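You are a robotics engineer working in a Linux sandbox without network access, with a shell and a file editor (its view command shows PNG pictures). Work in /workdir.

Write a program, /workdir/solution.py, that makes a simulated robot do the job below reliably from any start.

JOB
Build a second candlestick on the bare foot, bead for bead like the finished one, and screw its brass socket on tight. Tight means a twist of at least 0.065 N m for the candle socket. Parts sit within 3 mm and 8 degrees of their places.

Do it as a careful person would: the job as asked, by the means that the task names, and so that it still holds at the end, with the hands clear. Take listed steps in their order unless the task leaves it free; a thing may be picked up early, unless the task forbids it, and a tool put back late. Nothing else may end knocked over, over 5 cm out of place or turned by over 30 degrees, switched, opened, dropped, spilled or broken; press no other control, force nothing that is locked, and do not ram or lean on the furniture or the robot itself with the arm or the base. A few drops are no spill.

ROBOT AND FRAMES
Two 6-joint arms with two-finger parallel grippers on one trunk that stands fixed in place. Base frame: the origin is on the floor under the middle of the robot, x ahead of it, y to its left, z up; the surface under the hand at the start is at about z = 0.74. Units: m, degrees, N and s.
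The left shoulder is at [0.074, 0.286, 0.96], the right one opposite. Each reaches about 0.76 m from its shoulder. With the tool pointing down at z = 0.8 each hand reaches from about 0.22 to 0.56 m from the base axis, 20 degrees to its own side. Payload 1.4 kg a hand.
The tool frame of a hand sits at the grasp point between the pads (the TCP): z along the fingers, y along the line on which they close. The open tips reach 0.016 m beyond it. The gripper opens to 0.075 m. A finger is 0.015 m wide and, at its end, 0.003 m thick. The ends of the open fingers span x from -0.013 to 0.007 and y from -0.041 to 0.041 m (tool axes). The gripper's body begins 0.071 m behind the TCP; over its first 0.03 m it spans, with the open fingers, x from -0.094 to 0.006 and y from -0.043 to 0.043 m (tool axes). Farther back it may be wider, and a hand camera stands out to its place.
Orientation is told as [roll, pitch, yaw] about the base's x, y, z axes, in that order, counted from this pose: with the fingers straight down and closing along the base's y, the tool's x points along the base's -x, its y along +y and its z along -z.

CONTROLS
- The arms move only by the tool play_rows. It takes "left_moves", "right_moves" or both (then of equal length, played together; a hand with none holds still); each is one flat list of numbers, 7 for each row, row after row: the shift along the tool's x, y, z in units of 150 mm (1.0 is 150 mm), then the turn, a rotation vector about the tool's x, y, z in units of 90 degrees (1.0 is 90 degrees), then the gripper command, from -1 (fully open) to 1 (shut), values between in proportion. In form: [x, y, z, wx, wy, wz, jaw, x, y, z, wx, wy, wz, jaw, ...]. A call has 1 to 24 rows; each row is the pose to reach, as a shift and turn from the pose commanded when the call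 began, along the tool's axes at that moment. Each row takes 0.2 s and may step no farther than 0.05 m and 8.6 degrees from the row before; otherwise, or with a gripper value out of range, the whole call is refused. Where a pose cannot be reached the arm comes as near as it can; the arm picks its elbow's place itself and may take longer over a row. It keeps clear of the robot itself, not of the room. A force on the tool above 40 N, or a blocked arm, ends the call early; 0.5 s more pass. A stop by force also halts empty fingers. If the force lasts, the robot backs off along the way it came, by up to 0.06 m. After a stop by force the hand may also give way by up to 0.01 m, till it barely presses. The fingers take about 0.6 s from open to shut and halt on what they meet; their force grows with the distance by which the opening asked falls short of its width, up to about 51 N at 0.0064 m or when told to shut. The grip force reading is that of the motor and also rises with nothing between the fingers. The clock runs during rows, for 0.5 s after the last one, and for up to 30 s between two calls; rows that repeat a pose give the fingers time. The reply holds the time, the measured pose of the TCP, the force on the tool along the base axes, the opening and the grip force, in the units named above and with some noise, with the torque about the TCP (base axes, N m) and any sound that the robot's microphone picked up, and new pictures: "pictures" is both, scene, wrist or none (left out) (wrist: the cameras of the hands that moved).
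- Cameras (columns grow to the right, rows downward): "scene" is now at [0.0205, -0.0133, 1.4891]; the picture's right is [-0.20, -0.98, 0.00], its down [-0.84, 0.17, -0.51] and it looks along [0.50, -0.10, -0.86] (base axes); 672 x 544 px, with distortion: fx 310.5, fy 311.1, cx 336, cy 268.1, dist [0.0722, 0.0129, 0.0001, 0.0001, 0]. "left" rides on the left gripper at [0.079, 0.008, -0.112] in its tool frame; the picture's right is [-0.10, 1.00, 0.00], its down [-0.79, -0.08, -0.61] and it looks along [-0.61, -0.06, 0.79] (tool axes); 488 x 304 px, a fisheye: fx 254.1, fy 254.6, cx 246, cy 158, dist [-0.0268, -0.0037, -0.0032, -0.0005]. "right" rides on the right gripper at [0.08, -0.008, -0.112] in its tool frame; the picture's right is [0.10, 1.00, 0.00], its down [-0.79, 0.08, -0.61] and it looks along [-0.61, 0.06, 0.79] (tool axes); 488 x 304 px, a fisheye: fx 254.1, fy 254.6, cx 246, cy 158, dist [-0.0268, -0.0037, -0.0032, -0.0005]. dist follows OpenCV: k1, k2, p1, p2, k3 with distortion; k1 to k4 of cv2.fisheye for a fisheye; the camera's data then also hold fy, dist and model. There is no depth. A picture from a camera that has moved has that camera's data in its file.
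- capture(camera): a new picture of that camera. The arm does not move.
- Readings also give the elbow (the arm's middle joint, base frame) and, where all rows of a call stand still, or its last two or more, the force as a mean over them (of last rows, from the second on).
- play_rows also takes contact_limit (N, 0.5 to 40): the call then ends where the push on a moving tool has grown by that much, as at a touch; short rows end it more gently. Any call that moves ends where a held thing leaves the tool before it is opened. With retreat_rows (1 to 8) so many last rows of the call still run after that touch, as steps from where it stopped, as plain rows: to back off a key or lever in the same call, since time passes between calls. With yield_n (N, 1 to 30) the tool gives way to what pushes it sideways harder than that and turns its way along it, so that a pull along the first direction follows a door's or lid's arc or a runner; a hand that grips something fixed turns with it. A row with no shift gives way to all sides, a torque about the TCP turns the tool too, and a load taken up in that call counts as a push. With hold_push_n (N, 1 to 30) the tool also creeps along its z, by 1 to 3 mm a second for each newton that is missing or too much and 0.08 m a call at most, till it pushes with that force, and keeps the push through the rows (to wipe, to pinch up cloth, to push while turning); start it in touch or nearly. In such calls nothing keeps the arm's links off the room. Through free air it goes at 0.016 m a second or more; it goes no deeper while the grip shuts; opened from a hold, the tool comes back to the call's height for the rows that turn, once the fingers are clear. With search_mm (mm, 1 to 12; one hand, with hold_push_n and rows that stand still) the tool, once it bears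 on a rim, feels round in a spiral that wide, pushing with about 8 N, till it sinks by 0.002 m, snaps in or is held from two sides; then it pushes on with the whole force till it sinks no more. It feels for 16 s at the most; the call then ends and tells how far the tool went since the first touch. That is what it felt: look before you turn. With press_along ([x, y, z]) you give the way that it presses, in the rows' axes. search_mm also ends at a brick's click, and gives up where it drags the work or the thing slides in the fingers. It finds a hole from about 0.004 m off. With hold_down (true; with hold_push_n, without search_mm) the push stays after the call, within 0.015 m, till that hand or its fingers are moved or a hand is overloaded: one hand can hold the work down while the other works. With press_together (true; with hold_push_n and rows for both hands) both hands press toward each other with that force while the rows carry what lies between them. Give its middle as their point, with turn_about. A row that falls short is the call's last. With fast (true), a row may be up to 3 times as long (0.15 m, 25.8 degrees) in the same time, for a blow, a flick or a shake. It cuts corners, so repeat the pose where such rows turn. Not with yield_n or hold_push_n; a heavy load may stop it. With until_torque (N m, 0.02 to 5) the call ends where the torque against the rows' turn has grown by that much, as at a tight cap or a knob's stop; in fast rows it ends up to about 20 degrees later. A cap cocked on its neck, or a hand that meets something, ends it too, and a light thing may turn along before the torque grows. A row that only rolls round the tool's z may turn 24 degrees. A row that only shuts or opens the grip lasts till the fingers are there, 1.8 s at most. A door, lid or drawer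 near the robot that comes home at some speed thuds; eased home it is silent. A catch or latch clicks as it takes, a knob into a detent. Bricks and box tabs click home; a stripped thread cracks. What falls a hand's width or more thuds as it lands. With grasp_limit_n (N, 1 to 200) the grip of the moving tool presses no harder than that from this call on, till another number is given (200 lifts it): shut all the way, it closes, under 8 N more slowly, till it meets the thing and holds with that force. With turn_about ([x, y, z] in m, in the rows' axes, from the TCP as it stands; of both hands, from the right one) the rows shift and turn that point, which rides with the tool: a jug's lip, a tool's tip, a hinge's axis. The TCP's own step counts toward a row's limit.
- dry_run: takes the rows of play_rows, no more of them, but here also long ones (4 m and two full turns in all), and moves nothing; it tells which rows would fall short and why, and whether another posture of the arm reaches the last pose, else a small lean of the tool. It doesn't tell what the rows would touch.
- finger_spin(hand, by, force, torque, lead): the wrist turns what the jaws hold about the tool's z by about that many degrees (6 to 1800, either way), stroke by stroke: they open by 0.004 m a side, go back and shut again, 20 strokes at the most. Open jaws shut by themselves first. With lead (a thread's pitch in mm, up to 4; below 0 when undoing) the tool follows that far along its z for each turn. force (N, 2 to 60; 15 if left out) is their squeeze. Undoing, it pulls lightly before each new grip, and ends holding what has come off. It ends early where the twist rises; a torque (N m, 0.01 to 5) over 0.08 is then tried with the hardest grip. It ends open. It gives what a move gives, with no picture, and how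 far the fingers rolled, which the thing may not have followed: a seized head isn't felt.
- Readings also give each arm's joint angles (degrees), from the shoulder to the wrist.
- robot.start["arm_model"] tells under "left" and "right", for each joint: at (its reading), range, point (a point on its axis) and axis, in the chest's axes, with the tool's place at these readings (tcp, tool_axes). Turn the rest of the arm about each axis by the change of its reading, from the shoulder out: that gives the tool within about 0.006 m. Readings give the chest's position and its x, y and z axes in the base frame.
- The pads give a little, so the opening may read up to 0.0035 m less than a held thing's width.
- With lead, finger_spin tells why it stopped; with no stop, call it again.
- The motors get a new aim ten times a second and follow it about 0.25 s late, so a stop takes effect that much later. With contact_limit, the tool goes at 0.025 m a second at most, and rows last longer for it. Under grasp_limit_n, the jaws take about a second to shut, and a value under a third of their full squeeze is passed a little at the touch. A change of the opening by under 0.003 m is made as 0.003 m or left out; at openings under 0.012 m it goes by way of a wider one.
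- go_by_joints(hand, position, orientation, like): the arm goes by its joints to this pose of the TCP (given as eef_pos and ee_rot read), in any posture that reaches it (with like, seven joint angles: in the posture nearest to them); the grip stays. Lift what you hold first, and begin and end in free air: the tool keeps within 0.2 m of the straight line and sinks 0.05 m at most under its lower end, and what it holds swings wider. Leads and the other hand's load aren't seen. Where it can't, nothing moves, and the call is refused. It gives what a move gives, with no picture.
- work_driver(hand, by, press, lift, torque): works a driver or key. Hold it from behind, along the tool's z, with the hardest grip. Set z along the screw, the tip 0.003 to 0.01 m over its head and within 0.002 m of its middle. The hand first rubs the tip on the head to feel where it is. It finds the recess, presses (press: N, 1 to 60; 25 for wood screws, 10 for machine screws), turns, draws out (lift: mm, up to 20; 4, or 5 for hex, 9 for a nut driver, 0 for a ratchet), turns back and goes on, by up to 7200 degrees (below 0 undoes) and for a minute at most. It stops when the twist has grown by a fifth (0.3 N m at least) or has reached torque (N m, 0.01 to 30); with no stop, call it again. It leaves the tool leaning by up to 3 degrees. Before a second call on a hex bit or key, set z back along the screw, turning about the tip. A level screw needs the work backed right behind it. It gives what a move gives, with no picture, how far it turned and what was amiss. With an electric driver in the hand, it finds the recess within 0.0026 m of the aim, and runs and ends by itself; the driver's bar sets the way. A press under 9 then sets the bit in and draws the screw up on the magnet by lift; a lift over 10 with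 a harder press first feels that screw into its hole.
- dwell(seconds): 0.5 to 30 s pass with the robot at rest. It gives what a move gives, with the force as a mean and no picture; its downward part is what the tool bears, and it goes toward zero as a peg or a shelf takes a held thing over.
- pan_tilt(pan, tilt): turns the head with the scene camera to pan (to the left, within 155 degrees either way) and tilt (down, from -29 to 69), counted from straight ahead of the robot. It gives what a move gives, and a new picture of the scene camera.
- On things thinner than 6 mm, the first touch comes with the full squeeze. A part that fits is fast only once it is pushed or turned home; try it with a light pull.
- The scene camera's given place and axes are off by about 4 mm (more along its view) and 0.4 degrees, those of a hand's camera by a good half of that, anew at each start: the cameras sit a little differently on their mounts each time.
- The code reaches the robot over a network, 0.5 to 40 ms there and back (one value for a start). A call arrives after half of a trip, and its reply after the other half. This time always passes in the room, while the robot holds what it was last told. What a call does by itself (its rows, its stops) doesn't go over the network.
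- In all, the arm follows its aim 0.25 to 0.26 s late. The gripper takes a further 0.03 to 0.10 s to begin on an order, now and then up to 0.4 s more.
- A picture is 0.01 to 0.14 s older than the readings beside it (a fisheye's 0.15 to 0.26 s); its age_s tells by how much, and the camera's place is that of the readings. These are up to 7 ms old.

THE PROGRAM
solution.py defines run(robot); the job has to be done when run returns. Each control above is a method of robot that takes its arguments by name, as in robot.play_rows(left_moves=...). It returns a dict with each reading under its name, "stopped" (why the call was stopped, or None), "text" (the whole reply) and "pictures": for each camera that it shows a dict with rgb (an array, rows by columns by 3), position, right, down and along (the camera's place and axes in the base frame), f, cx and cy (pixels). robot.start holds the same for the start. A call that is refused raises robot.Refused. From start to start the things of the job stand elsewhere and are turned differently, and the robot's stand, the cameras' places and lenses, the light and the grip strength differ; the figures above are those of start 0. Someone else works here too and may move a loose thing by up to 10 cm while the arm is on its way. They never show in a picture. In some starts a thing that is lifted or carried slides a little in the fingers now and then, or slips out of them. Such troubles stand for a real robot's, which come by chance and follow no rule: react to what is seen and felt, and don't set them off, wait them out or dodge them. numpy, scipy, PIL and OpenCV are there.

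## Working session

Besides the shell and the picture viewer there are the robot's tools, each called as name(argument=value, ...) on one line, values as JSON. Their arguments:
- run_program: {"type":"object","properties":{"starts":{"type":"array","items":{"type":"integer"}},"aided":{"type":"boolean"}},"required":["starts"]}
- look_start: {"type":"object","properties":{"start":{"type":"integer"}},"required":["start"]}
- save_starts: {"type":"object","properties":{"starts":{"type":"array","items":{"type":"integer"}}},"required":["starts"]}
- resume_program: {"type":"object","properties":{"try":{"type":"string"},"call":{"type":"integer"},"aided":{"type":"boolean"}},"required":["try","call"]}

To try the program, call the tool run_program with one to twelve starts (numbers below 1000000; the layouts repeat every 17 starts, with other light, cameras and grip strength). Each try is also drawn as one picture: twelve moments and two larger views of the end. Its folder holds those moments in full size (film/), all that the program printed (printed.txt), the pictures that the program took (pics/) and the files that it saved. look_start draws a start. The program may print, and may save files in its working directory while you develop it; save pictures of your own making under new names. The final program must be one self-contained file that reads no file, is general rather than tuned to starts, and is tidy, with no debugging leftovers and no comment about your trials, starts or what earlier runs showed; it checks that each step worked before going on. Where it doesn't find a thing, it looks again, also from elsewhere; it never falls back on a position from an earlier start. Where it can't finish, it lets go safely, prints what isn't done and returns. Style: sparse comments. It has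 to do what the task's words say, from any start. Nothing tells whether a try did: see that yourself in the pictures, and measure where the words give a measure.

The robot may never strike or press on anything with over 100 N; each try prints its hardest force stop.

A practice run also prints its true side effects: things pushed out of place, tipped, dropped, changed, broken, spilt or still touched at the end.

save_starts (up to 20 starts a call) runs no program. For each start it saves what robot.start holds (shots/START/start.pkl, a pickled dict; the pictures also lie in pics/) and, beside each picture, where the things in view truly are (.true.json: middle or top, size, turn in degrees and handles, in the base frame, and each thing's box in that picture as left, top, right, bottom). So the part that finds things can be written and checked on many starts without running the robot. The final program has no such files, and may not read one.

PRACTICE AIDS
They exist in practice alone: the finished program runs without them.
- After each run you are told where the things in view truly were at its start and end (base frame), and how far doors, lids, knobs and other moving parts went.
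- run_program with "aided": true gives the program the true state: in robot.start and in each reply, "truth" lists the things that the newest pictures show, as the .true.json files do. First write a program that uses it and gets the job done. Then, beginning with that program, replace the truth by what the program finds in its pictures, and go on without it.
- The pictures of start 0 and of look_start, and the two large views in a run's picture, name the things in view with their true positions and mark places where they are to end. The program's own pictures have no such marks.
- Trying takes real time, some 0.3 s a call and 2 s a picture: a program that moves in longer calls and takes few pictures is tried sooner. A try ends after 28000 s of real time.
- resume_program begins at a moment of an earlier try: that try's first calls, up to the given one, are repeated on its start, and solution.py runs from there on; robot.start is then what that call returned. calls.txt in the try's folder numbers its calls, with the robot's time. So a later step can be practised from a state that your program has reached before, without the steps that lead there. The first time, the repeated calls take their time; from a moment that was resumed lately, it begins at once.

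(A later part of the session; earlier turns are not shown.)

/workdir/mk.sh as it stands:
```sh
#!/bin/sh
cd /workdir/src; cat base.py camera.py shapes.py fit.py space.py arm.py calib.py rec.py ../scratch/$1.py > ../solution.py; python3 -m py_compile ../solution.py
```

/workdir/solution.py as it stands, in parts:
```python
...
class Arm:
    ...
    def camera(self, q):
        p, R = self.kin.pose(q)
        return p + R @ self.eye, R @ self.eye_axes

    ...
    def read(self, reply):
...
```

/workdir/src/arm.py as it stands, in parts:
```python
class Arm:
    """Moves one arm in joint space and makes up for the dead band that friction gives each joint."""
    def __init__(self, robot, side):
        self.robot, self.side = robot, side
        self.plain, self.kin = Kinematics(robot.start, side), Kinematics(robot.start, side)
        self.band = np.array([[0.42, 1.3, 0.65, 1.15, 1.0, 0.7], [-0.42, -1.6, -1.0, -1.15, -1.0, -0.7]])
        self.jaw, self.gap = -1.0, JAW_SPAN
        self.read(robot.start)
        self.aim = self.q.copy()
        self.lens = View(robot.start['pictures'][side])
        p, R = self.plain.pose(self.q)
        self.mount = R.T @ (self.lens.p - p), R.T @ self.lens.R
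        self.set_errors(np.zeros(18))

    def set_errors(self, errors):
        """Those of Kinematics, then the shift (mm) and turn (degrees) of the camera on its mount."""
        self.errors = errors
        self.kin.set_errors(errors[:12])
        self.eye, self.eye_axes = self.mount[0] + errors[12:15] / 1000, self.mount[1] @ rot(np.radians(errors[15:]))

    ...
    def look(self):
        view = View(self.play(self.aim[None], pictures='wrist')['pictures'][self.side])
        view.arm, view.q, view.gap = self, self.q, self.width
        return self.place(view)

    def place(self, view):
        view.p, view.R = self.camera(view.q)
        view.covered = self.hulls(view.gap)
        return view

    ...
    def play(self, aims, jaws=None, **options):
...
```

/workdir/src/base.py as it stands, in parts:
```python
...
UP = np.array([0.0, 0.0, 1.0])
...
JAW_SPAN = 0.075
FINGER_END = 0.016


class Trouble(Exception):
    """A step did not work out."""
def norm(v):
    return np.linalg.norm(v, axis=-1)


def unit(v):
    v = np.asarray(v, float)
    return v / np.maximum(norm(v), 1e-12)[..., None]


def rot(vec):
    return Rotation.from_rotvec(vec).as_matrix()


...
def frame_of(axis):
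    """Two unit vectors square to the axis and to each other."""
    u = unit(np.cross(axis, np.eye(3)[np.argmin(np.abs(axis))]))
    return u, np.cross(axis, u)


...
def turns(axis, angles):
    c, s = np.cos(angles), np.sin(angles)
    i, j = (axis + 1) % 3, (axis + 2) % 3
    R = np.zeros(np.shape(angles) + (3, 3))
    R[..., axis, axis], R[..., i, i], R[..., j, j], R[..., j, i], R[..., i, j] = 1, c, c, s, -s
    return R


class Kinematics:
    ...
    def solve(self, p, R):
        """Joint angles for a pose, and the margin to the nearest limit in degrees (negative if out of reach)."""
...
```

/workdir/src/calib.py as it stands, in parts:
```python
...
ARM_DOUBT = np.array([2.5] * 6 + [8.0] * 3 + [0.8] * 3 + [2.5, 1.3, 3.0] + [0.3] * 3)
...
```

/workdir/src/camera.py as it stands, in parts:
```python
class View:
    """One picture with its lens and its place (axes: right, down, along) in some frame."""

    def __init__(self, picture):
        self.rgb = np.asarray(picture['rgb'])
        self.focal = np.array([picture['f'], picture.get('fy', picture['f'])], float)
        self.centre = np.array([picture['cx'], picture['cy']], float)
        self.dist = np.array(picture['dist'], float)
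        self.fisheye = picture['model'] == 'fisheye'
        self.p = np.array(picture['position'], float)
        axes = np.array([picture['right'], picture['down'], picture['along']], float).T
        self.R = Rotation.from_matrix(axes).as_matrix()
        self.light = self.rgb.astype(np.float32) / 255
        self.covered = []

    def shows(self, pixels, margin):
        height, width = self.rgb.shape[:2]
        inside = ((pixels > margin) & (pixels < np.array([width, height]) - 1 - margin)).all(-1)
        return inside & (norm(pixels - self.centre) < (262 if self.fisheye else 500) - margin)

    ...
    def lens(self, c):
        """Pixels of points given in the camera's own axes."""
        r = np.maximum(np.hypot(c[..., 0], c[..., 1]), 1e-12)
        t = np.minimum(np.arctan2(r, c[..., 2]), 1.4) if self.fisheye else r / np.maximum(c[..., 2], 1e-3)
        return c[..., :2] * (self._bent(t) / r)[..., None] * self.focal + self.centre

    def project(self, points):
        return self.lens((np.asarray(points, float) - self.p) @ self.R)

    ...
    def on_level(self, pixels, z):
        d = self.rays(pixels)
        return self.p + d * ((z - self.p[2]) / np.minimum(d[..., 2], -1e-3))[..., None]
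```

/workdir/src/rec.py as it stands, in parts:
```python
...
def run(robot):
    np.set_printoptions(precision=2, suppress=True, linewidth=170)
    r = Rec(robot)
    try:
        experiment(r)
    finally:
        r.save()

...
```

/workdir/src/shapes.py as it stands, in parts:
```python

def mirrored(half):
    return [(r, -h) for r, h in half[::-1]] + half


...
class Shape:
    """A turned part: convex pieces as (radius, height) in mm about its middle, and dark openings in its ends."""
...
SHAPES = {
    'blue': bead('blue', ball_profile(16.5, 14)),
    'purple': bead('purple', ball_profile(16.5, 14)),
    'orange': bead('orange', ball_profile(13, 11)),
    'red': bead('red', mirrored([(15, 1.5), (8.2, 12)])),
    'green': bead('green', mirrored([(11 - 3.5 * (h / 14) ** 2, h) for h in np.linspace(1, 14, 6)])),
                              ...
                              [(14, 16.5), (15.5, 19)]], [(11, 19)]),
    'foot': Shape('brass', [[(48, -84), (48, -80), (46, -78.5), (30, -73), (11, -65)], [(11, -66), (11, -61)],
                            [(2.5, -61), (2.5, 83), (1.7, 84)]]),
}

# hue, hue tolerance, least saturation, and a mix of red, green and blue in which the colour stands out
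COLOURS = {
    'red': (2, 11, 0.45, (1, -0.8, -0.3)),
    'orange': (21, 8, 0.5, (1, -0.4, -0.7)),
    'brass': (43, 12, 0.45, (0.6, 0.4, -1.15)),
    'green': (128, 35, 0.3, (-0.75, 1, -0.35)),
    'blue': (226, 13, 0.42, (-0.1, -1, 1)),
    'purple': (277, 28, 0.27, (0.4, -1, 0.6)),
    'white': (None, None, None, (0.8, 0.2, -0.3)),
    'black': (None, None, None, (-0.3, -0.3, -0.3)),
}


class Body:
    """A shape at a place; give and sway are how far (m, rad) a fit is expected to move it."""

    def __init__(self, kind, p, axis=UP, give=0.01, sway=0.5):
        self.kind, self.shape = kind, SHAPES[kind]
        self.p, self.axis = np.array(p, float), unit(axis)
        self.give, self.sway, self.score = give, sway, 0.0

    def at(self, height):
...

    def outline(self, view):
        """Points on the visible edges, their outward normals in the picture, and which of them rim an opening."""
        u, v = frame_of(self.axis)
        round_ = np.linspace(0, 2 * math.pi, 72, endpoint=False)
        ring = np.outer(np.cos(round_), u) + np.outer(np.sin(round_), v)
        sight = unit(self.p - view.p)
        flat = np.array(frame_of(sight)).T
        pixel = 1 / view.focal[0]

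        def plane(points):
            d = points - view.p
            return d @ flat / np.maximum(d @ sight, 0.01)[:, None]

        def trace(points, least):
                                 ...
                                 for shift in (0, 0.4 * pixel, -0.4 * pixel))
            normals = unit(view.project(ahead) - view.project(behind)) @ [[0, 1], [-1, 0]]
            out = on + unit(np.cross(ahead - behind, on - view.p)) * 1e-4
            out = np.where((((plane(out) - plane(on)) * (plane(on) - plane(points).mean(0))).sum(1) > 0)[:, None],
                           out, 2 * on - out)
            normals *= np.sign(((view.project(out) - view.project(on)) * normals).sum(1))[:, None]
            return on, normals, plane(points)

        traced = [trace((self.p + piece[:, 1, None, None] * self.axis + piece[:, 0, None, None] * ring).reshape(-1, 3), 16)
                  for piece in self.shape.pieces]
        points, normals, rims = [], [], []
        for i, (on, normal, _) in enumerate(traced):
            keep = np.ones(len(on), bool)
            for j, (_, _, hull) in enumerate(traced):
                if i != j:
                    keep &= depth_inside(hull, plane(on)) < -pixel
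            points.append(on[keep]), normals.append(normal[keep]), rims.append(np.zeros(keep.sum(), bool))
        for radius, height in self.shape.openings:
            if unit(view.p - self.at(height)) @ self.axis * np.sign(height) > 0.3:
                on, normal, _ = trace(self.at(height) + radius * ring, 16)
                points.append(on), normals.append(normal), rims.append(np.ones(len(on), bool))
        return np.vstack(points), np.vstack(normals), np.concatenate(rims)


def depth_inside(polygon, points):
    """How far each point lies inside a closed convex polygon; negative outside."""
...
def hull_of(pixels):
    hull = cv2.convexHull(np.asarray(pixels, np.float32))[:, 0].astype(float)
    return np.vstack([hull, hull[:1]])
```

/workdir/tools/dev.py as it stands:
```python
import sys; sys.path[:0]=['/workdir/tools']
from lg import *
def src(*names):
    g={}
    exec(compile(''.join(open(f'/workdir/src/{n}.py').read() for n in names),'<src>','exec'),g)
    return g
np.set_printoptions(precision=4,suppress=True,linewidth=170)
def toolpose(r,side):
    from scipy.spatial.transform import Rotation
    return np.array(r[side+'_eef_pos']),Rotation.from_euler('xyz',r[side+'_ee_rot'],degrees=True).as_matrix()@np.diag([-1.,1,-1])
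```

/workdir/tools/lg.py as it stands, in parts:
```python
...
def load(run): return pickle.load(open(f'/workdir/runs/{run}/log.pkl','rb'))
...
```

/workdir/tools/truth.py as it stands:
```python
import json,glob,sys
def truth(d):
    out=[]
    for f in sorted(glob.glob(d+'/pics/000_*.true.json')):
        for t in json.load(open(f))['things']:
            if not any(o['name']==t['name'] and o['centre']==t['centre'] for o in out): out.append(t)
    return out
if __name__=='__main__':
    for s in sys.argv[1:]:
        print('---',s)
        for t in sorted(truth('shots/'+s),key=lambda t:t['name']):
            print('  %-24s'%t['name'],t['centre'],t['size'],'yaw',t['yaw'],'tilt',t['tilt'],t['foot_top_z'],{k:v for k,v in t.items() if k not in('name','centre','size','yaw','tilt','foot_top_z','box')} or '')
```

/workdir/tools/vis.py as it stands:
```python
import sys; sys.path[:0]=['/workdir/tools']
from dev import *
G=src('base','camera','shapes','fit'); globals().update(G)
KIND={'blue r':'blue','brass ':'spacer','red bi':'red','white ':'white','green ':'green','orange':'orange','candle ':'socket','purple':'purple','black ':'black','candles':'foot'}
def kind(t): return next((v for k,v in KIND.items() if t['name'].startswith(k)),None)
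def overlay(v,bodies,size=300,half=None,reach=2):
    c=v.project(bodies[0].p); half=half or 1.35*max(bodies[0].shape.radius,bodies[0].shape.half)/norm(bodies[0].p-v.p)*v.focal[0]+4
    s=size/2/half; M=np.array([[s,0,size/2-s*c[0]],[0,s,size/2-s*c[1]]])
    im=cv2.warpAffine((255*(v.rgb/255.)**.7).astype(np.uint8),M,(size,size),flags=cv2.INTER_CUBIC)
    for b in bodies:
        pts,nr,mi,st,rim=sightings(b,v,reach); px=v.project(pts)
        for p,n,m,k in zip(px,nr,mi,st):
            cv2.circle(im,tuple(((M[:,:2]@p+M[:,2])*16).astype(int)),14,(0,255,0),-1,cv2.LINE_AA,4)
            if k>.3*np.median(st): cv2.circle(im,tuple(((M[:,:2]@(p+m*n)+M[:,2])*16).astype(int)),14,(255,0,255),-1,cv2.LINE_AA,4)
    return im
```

```bash
cd /workdir
python3 - <<'E'
s=open('/workdir/src/shapes.py').read()
a=s.index("# hue, hue tol"); b=s.index("class Body")
s=s[:a]+'''# hue, hue tolerance, least saturation, and a mix of red, green and blue in which the colour stands out
COLOURS = {
    'red': (-1, 11, 0.45, (1, -0.8, -0.3)),
    'orange': (19, 8, 0.5, (1, -0.4, -0.7)),
    'brass': (41, 14, 0.47, (0.6, 0.4, -1.1)),
    'green': (130, 45, 0.24, (-0.7, 1, -0.35)),
    'blue': (227, 16, 0.44, (-0.2, -0.9, 1)),
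    'purple': (275, 28, 0.3, (0.45, -1, 0.55)),
    'white': (None, None, None, (0.8, 0.2, -0.3)),
    'black': (None, None, None, (-0.3, -0.3, -0.3)),
}


'''+s[b:]
open('/workdir/src/shapes.py','w').write(s)
s=open('/workdir/src/camera.py').read()
s=s.replace("def __init__(self, picture):","def __init__(self, picture, gains=1.0):").replace("self.light = self.rgb.astype(np.float32) / 255","self.light = (self.rgb * gains / 255).astype(np.float32)")
open('/workdir/src/camera.py','w').write(s)
E
cat > src/spot.py <<'E'


def white_balance(views):
    """Gains that make the work top a neutral grey."""
    grid = np.stack(np.meshgrid(np.arange(0.25, 0.8, 0.01), np.arange(-0.35, 0.4, 0.01), [TABLE]), -1).reshape(-1, 3)
    colours = []
    for view in views:
        pixels = view.project(grid)
        seen = view.shows(pixels, 30)
        for hull in view.covered:
            seen &= depth_inside(hull, pixels) < -10
        colours.append(view.rgb[pixels[seen, 1].astype(int), pixels[seen, 0].astype(int)] / 255 + 1e-3)
    colours = np.vstack(colours)
    blueness = np.log(colours[:, 2] / colours[:, 0])
    return 0.4 / np.median(colours[blueness < np.percentile(blueness, 20) + 0.1], 0)


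def colour_masks(view):
    if not hasattr(view, 'masks'):
        light = cv2.GaussianBlur(view.light, (0, 0), 0.6)
        hue, sat, value = np.moveaxis(cv2.cvtColor(light, cv2.COLOR_RGB2HSV), -1, 0)
        free = np.ones(hue.shape, np.uint8)
        for hull in view.covered:
            cv2.fillConvexPoly(free, np.round(hull).astype(np.int32), 0)
        view.free = (cv2.erode(free, np.ones((5, 5))) > 0) & view.shows(np.indices(hue.shape[::-1]).T, 1)
        red = np.where(view.free, light[..., 0], np.median(light[view.free, 0]))
        ground = cv2.medianBlur(np.uint8(np.clip(red * 200, 1, 255)), 121 if view.fisheye else 41) / 200
        view.masks = {name: (np.abs((hue - centre + 180) % 360 - 180) < spread) & (sat > least) & (value > 0.07)
                      for name, (centre, spread, least, _) in COLOURS.items() if centre is not None}
        view.masks['white'] = (light[..., 0] > 1.27 * ground) & (sat < 0.22)
        view.masks['black'] = (value < 0.56 * ground) & (sat < 0.45) & view.free
        view.masks['board'] = (np.abs(hue - 215) < 16) & (sat > 0.15) & (sat < 0.42) & (value > 0.25)
        view.masks['table'] = (sat < 0.2) & (value > 0.26)
    return view.masks


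def blobs(view, mask, level):
    """Solid patches of a mask as (place at that level, radius, direction in the camera's axes, whether all in view)."""
    size = 5 if view.fisheye else 3
    kernel = cv2.getStructuringElement(cv2.MORPH_ELLIPSE, (size, size))
    filled = np.zeros(mask.shape, np.uint8)
    closed = cv2.morphologyEx(mask.astype(np.uint8), cv2.MORPH_CLOSE, kernel)
    cv2.drawContours(filled, cv2.findContours(closed, cv2.RETR_EXTERNAL, cv2.CHAIN_APPROX_SIMPLE)[0], -1, 1, -1)
    inner = cv2.erode(view.free.astype(np.uint8), np.ones((5, 5)))
    found = []
    for contour in cv2.findContours(cv2.morphologyEx(filled, cv2.MORPH_OPEN, kernel), cv2.RETR_EXTERNAL, cv2.CHAIN_APPROX_NONE)[0]:
        hull = cv2.convexHull(contour)
        if len(hull) < 4 or cv2.contourArea(contour) < 0.6 * cv2.contourArea(hull) or cv2.contourArea(hull) < 6:
            continue
        rays = view.rays(hull[:, 0])
        sight = unit(rays.mean(0))
        flat = np.array(frame_of(sight))
        outline = np.float32(1000 * rays @ flat.T / (rays @ sight)[:, None])
        moments, (_, sides, _) = cv2.moments(outline), cv2.minAreaRect(outline)
        sight = unit(sight + np.array([moments['m10'], moments['m01']]) / moments['m00'] / 1000 @ flat)
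        if sight[2] < -0.1 and min(sides) > 0.3 * max(sides):
            far = (level - view.p[2]) / sight[2]
            radius = (math.sqrt(moments['m00'] / math.pi) / 1000 + 0.5 / view.focal[0]) * far
            whole = inner[contour[:, 0, 1], contour[:, 0, 0]].all() and cv2.contourArea(contour) > 0.88 * cv2.contourArea(hull)
            found.append((view.p + far * sight, radius, sight @ view.R, whole))
    return found


def paint(view, bodies, grow):
    """The pixels that the bodies cover, grown by so many metres."""
    mask = np.zeros(view.rgb.shape[:2], np.uint8)
    for body in bodies:
        far = max((body.p - view.p) @ view.R[:, 2], 0)
        for piece in body.pieces() if far > 0.02 else []:
            hull = np.round(hull_of(view.project(piece))).astype(np.int32)
            cv2.fillConvexPoly(mask, hull, 1)
            cv2.polylines(mask, [hull], True, 1, 1 + int(2 * grow * view.focal[0] / norm(body.p - view.p)))
    return mask > 0


def loose_things(view, known, grow, desk):
    """Beads and sockets that show outside the known bodies, as (kind, place, direction, whether all in view)."""
    masks, taken, found = colour_masks(view), paint(view, known, grow), []
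    for colour in COLOURS:
        kind = 'spacer' if colour == 'brass' else colour
        for p, radius, sight, whole in blobs(view, masks[colour] & ~taken, TABLE + 0.007 + SHAPES[kind].half):
            name = 'socket' if colour == 'brass' and radius > 0.0155 else kind
            if 0.55 < radius / SHAPES[name].radius < 1.4 and desk.holds(p):
                found.append((name, p, sight, whole and radius > 0.75 * SHAPES[name].radius))
                taken |= paint(view, [Body(name, p)], 0.002)
    return found


class Desk:
    """The board and the work top round it, from a picture of the scene camera."""

    def __init__(self, view):
        masks, kernel = colour_masks(view), np.ones((3, 3))

        def patch(mask, level, within):
            count, labels = cv2.connectedComponents(cv2.morphologyEx(mask.astype(np.uint8), cv2.MORPH_OPEN, kernel), connectivity=4)
            pixels = np.argwhere(labels > 0)[:, ::-1]
            points = view.on_level(pixels, level)[:, :2]
            near = within(points)
            if near.sum() < 500:
                raise Trouble('the board is not in sight')
            names = labels[pixels[near, 1], pixels[near, 0]]
            return np.float32(points[near][names == np.bincount(names).argmax()])

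        board = patch(masks['board'], BOARD, lambda p: (np.abs(p - [0.48, 0]) < [0.33, 0.55]).all(1))
        centre, sides, turn = cv2.minAreaRect(board)
        self.centre, self.halves = np.array(centre), np.array(sides) / 2 + 0.003
        self.axes = turns(2, math.radians(turn))[:2, :2]
        self.top = hull_of(patch(masks['table'], TABLE, lambda p: (np.abs(self.past_board(p) - 0.15) < 0.145)))

    def past_board(self, p):
        """How far outside the board's edge a place is; negative on the board."""
        out = np.abs((np.asarray(p)[..., :2] - self.centre) @ self.axes) - self.halves
        return np.where((out > 0).all(-1), norm(out), out.max(-1))

    def level(self, p):
        return np.where(self.past_board(p) < 0, BOARD, TABLE)

    def holds(self, p):
        return self.past_board(p) < 0.2 and depth_inside(self.top, p[None, :2])[0] > -0.005


def stands(view, desk):
    """Places of the round brass feet, the one with the most colours above it first."""
    masks = colour_masks(view)
    rows, columns = np.indices(view.free.shape)
    brass, found = masks['brass'].astype(np.float32), []
    grid = np.stack(np.meshgrid(np.arange(0.16, 0.8, 0.003), np.arange(-0.55, 0.55, 0.003), [TABLE + 0.012], indexing='ij'), -1)[:, :, 0]
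    at = np.float32(view.project(grid))
    ring = np.hypot(*(np.indices((41, 41)) - 20)) * 0.003
    inner, outer = (ring < 0.045) & (ring > 0.02), (ring > 0.051) & (ring < 0.06)
    score = cv2.filter2D(cv2.remap(brass, at[..., 0], at[..., 1], cv2.INTER_LINEAR), -1, inner / inner.sum() - outer / outer.sum())
    score[desk.past_board(grid) > 0.2] = 0
    while len(found) < 2 and score.max() > 0.4:
        p = grid[np.unravel_index(score.argmax(), score.shape)]
        score[norm(grid - p) < 0.085] = 0
        found.append(p)
    gay = np.any([masks[name] for name in ('red', 'green', 'blue', 'white', 'purple')], 0).astype(np.float32)

    def colours(p):
        at = np.float32(view.project(p + np.outer(np.linspace(0.02, 0.14, 30), UP)))
        return -cv2.remap(gay, at[:, 0], at[:, 1], cv2.INTER_LINEAR).mean()

    return sorted(found, key=colours)
E
python3 - <<'E'
s=open('/workdir/src/base.py').read()
s=s.replace("FINGER_END = 0.016\n","FINGER_END = 0.016\nTABLE, BOARD = 0.74, 0.75\n")
open('/workdir/src/base.py','w').write(s)
s=open('/workdir/src/shapes.py').read()
s=s.replace('''    def outline(self, view):
        """Points on the visible edges, their outward normals in the picture, and which of them rim an opening."""
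        u, v = frame_of(self.axis)
        round_ = np.linspace(0, 2 * math.pi, 72, endpoint=False)
        ring = np.outer(np.cos(round_), u) + np.outer(np.sin(round_), v)
''','''    def ring(self, radius, height):
        return self.at(height) + radius * CIRCLE @ np.array(frame_of(self.axis))

    def pieces(self):
        ring = CIRCLE @ np.array(frame_of(self.axis))
        return [(self.p + piece[:, 1, None, None] * self.axis + piece[:, 0, None, None] * ring).reshape(-1, 3)
                for piece in self.shape.pieces]

    def outline(self, view):
        """Points on the visible edges, their outward normals in the picture, and which of them rim an opening."""
''')
s=s.replace('''        traced = [trace((self.p + piece[:, 1, None, None] * self.axis + piece[:, 0, None, None] * ring).reshape(-1, 3), 16)
                  for piece in self.shape.pieces]''','''        traced = [trace(piece, 16) for piece in self.pieces()]''')
s=s.replace("trace(self.at(height) + radius * ring, 16)","trace(self.ring(radius, height), 16)")
s=s.replace("def mirrored(half):","CIRCLE = np.array([(math.cos(t), math.sin(t)) for t in np.radians(np.arange(0, 360, 5))])\n\n\ndef mirrored(half):")
s=s.replace('''[[(48, -84), (48, -80), (46, -78.5), (30, -73), (11, -65)], [(11, -66), (11, -61)],
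                            [(2.5, -61), (2.5, 83), (1.7, 84)]]),''','''[[(47.5, -84), (48, -83), (48, -80), (46, -78.5), (30, -73), (11, -65.5)],
                            [(10.5, -66), (10.5, -62)], [(2.5, -62), (2.5, 83), (1.7, 84)]]),
    'stack': Shape('brass', [[(17, -62), (17, 74)], [(21, 84), (21, 113)]]),''')
open('/workdir/src/shapes.py','w').write(s)
E
sed -i "s/src('base','camera','shapes','fit')/src('base','camera','shapes','fit','spot','space','arm','calib')/" tools/vis.py
cat > scratch/s1.py <<'E'
import sys,glob,time; sys.path.insert(0,'/workdir/tools')
from vis import *
from truth import truth
np.set_printoptions(precision=1)
ims=[]
for d in sorted(glob.glob('runs/013_*')):
    L=load(d[5:]); r=[r for n,kw,r,t in L if t=='scene'][0]; t0=time.time(); pic=r['pictures']['scene']
    v=View(pic,white_balance([View(pic)])); desk=Desk(v); S=stands(v,desk)
    known=[Body('foot',p+[0,0,.079]) for p in S]+[Body('stack',S[0]+[0,0,.079])]
    F=loose_things(v,known,.004,desk); T=truth('shots/%d'%(int(d[14:])%17)); out=[]
    B=[t for t in T if 'board' in t['name']][0]
    for t in T:
        k=kind(t); c=np.array(t['centre'])
        if k and k!='foot':
            e=[(norm((f[1]-c)[:2]),i) for i,f in enumerate(F) if f[0]==k]
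            if e and min(e)[0]<.03: out.append('%s %.0f%s'%(k[:3],min(e)[0]*1000,'' if F[min(e)[1]][3] else '?')); F.pop(min(e)[1])
            else: out.append('MISS '+k)
    print(d[14:],(desk.centre-B['centre'][:2])*1000,desk.halves*1000,[(s-t['centre'])[:2]*1000 for s,n in zip(S,('finished','candlestick f')) for t in T if t['name'].startswith(n)],'edge %.3f'%(B['centre'][0]-desk.top[:,0].min()),*out,[(f[0],f[1]*1000) for f in F],'%.2fs'%(time.time()-t0))
E
python3 scratch/s1.py
```

```text
102 [ 8.8 -2.1] [247.4 103.6] [array([10., -3.]), array([12., -2.])] edge 0.219 blu 11 spa 10? red 5 whi 9 gre 6 spa 9 ora 9 soc 17 pur 12 bla 9? [] 0.15s
103 [6.8 0. ] [103.9 249.1] [array([11.,  2.]), array([ 6., -2.])] edge 0.220 blu 3 spa 9? red 9 whi 9 gre 9 spa 4 ora 3 soc 18 bla 7 pur 8 [] 0.12s
104 [ 6.3 -1.6] [103.2 248.5] [array([11.,  0.]), array([ 9., -2.])] edge 0.202 blu 8 spa 6 red 6 whi 4 gre 1 spa 6 ora 8 soc 10 bla 9 pur 8 [] 0.13s
105 [0.6 0.2] [246.4 101.2] [array([4., 0.]), array([ 2., -2.])] edge 0.328 blu 4 spa 2? red 1 whi 4 gre 6 spa 3 ora 2 soc 5 bla 3? pur 1 [] 0.12s
107 [ 0.9 -1.2] [104.1 250.7] [array([2., 1.]), array([ 2., -1.])] edge 0.232 blu 3 spa 2? red 4 whi 2 gre 4 spa 3? ora 2 soc 17 pur 5 bla 3 [] 0.12s
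110 [-0.1 -2.2] [102.6 248.9] [array([ 5., -1.]), array([-13.,  -2.])] edge 0.227 blu 2 spa 5? red 2 whi 4 gre 7 spa 5? ora 3 soc 13 pur 6 bla 2 [] 0.12s
113 [1.2 0.1] [246.4 102.4] [array([0., 1.]), array([3., 2.])] edge 0.308 blu 1 spa 1 red 1 whi 2 gre 4 spa 2 ora 1 soc 4 bla 2 pur 4 [('white', array([ 93.2, 350.5, 753. ]))] 0.13s
114 [3.5 5.9] [247.7 102.7] [array([5., 6.]), array([  1., -14.])] edge 0.220 blu 7 spa 5 red 4 whi 8 gre 8 spa 7? ora 8 soc 16 bla 7 pur 8 [] 0.12s
116 [1.2 4.8] [102.5 248. ] [array([5., 3.]), array([4., 5.])] edge 0.229 blu 4 spa 6? red 4 whi 5 gre 4 spa 4? ora 5 soc 10 pur 3 bla 5? [] 0.12s
```

```bash
cd /workdir; python3 - <<'E'
s=open('/workdir/src/spot.py').read()
s=s.replace("lambda p: (np.abs(self.past_board(p) - 0.15) < 0.145)","lambda p: (np.abs(self.past_board(p) - 0.15) < 0.145) & (p[:, 0] > 0.18)")
open('/workdir/src/spot.py','w').write(s)
s=open('/workdir/src/arm.py').read()
s=s.replace("        self.set_errors(np.zeros(18))\n","        self.gains = 1.0\n        self.set_errors(np.zeros(18))\n")
s=s.replace("""        view = View(self.play(self.aim[None], pictures='wrist')['pictures'][self.side])
""","""        view = View(self.play(self.aim[None], pictures='wrist')['pictures'][self.side], self.gains)
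""")
open('/workdir/src/arm.py','w').write(s)
s=open('/workdir/src/camera.py').read()
s=s.replace("""        self.light = (self.rgb * gains / 255).astype(np.float32)
        self.covered = []
""","""        self.covered = []
        self.balance(gains)

    def balance(self, gains):
        self.light = (self.rgb * gains / 255).astype(np.float32)
""")
open('/workdir/src/camera.py','w').write(s)
E
cat >> src/calib.py <<'E'


def finger_marks(gap):
    return np.array([(0.0065, side * (gap / 2 + 0.0025), 0.016) for side in (-1, 1)])


def find_fingertips(arm, views):
    """Pixels of the two open fingertips, from pictures with changing backgrounds."""
    grey = np.median([view.light.max(2) / np.median(view.light.max(2)[:120]) for view in views], 0).astype(np.float32)
    steps, found = np.arange(-24, 24, 0.2), []
    for tip in finger_marks(views[0].gap):
        guess, behind = arm.lens.lens((np.array([tip, tip * [1, 1.05, 0]]) - arm.mount[0]) @ arm.mount[1])
        way = unit(guess - behind)
        at = np.float32(guess + steps[:, None, None] * way + steps[None, :, None] * way[::-1] * [1, -1])
        patch = cv2.remap(grey, at[..., 0], at[..., 1], cv2.INTER_CUBIC)
        dark = patch < (np.percentile(patch[:30], 10) + np.median(patch[170:])) / 2
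        labels = cv2.connectedComponents(dark.astype(np.uint8))[1]
        rows, columns = np.nonzero(labels == np.bincount(labels[:10][dark[:10]]).argmax())
        end = int(np.sort(rows)[-12])
        middle = columns[(rows > end - 30) & (rows < end - 8)].mean()
        found.append(guess + steps[end] * way + np.interp(middle, np.arange(len(steps)), steps) * way[::-1] * [1, -1])
    return np.array(found)


def solve_errors(arms, scene, marks, heights, sights):
    """Fits the arms' errors, the scene camera's place and the marks' places to the directions in which these were seen.

    sights holds (view, index of the mark, direction in the camera's axes); heights are those the marks should have.
    """
    groups = []
    for arm in arms + [None]:
        own = [sight for sight in sights if getattr(sight[0], 'arm', None) is arm]
        groups.append((np.array([view.q for view, _, _ in own]) if arm else None,
                       np.array([i for _, i, _ in own], int), np.array([way for _, _, way in own]).reshape(-1, 3)))
    doubt = np.concatenate([ARM_DOUBT] * len(arms) + [[5, 5, 6, 0.4, 0.4, 0.4], np.full(marks.size, 30)])
    first = 18 * len(arms)

    def unpack(x):
        x = x * doubt
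        for k, arm in enumerate(arms):
            arm.set_errors(x[18 * k:18 * k + 18])
        scene.p, scene.R = scene.given[0] + x[first:first + 3] / 1000, scene.given[1] @ rot(np.radians(x[first + 3:first + 6]))
        return marks + x[first + 6:].reshape(-1, 3) / 1000

    def misses(x):
        points, parts = unpack(x), []
        for arm, (q, index, ways) in zip(arms + [None], groups):
            if len(index):
                p, R = arm.camera(q) if arm else (scene.p, scene.R)
                parts.append((unit(((points[index] - p)[:, None] @ R)[:, 0]) - ways)[:, :2].ravel() / (0.002 if arm else 0.003))
        parts += [(arm.lens.lens((finger_marks(JAW_SPAN) - arm.eye) @ arm.eye_axes) - arm.tips).ravel() / 0.35 for arm in arms]
        return np.concatenate(parts + [(points[:, 2] - heights) / 0.0008])

    x = np.zeros(len(doubt))
    for scale in (100, 20, 8, 4, 2.5, 2, 2):
        miss = misses(x)
        slopes = np.stack([(misses(x + step) - miss) / 1e-3 for step in np.eye(len(x)) * 1e-3], 1)
        for _ in range(3):
            weight = 1 / (1 + ((miss if _ == 0 else miss + slopes @ step) / scale) ** 2)
            step = -np.linalg.solve(slopes.T * weight @ slopes + np.eye(len(x)), slopes.T @ (weight * miss) + x)
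        x = x + step
    return unpack(x), float(np.percentile(np.abs(misses(x)), 70))
E
cat > scratch/s2.py <<'E'
import sys,glob,time; sys.path.insert(0,'/workdir/tools')
from vis import *
from truth import truth
np.set_printoptions(precision=1,linewidth=200)
class R0:
    def __init__(s,st): s.start=st
def calibrated(run,verbose=False):
    L=load(run); r=[r for n,kw,r,t in L if t=='scene'][0]; pic=r['pictures']['scene']; t0=time.time()
    v=View(pic,white_balance([View(pic)])); v.given=(v.p,v.R); desk=Desk(v); S=stands(v,desk)
    known=[Body('foot',p+[0,0,.079]) for p in S]+[Body('stack',S[0]+[0,0,.079])]
    F=loose_things(v,known,.004,desk); F=[f for f in F if f[0]!='socket']; marks=np.array([f[1] for f in F])
    arms=[Arm(R0(L[0][2]),s) for s in('left','right')]; views=[]
    for a in arms:
        own=[]
        for n,kw,r,t in L:
            if t=='tour' and a.side in r['pictures']:
                a.read(r); w=View(r['pictures'][a.side]); w.arm,w.q,w.gap=a,a.q,a.width; own.append(a.place(w)); w.truth=r['truth']
        g=white_balance(own); [w.balance(g) for w in own]; a.tips=find_fingertips(a,own); views+=own
    heights=np.array([desk.level(f[1])+SHAPES[f[0]].half for f in F])
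    for grow,near in((.015,.045),(.004,.012)):
        sights=[(v,i,f[2]) for i,f in enumerate(F)]
        for w in views:
            for k,p,way,whole in loose_things(w.arm.place(w),known,grow,desk):
                d=[norm(m-p) if f[0]==k else 1 for f,m in zip(F,marks)]
                if whole and min(d)<near: sights.append((w,int(np.argmin(d)),way))
        marks,err=solve_errors(arms,v,marks,heights,sights)
        desk=Desk(v); S=stands(v,desk); known=[Body('foot',p+[0,0,.079]) for p in S]+[Body('stack',S[0]+[0,0,.079])]
    [w.arm.place(w) for w in views]
    if verbose:
        T=truth('shots/%d'%(int(run.split('start')[1])%17))
        E=np.array([min(((m-t['centre'])*1000 for t in T if kind(t)==f[0]),key=norm) for f,m in zip(F,marks)])
        print(run[9:],len(sights),'res %.2f'%err,'mean',E.mean(0),'sd',E.std(0),'%.1fs'%(time.time()-t0),*[a.errors[12:15] for a in arms],arms[0].errors[:12])
    return arms,v,desk,views,F,marks,known
if __name__=='__main__':
    M=[[a.errors for a in calibrated(d[5:],True)[0]] for d in sorted(glob.glob('runs/013_*'))]
    print(np.mean(M,(0,1)));print(np.std(M,(0,1)))
E
python3 scratch/s2.py
```

```text
102 70 res 0.97 mean [ 4.1 -4.3 -0.1] sd [1.  1.8 0.8] 1.2s [3.9 1.4 1.2] [ 5.6 -0.9  0.3] [-0.7  0.1  0.9 -1.3 -1.9  1.6  1.7 -0.7  4.7  0.9 -0.7  0.1]
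103 58 res 0.88 mean [ 3.5 -0.6 -0.3] sd [0.9 1.8 1.3] 1.1s [0.1 3.1 6.1] [ 3.3 -2.   1.2] [-0.6 -0.6  1.1 -0.3 -1.6  0.1  5.3  2.7  2.5  0.9 -0.2  0.1]
104 74 res 0.93 mean [ 3.9  2.5 -0.2] sd [1.9 2.1 0.7] 1.1s [ 2.5  2.1 -1.5] [-2.9 -2.9  5. ] [ 1.2 -0.1  0.3 -0.2  4.2 -4.5  7.1 -4.1  9.3  0.6  1.1 -0.1]
105 62 res 0.95 mean [ 3.  -2.9 -1. ] sd [2.  1.8 1.6] 1.1s [ 2.9  2.7 -2.9] [0.9 2.9 1. ] [ 0.6 -0.7  1.1 -3.7  0.5 -1.4 -7.2 -3.3 -6.1  0.9 -1.5 -0.1]
107 80 res 1.03 mean [ 7.2  0.2 -1. ] sd [1.4 1.7 1.5] 1.1s [ 2.3  1.  -0.8] [ 1.8  2.9 -0. ] [  0.5  -0.2   1.3  -5.9   1.7  -1.8 -13.1  -0.5   5.3   0.2  -0.4  -0. ]
110 83 res 1.15 mean [ 2.3 -4.6 -0.3] sd [1.1 1.6 1.8] 1.1s [ 1.7 -1.3 -1.7] [ 5.2  0.1 -1.1] [  0.2   0.8  -0.4  -4.2  -1.5   1.1 -13.9   3.4   4.    0.3  -0.6  -0. ]
113 90 res 1.34 mean [0.2 2.8 0.3] sd [1.5 0.7 1.2] 1.1s [-2.6 -0.   1.9] [ 9.1  0.2 -6.4] [ 0.1 -1.4  1.8  0.7  0.5  1.7  8.4 -1.   0.1  1.5 -0.7 -0. ]
114 71 res 0.96 mean [3.4 2.8 0.1] sd [2.1 1.8 1.7] 1.1s [ 4.5 -0.6  0.9] [ 3.2 -2.  -3.7] [-1.4  0.4  1.2  1.3 -2.2  6.8 10.4  3.7  3.4  0.9 -0.8  0.1]
116 87 res 0.99 mean [-1.1 -1.9 -0.2] sd [1.6 2.1 1.1] 1.1s [1.2 2.2 0.7] [ 4.8 -1.  -4. ] [-0.2 -0.3  0.2 -0.3 -1.3 -0.3 -1.6  3.4 -3.9  0.7 -0.9  0. ]
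[ 0.  -0.3  1.  -1.1  0.2  0.4  2.5 -0.1  1.4  0.1 -0.5  0.   2.6  0.4 -0.2 -0.4  0.1  0. ]
[0.6 0.8 0.7 2.1 1.8 2.3 7.9 2.5 4.1 0.8 0.8 0.1 2.8 1.9 3.  0.2 0.2 0.1]
```

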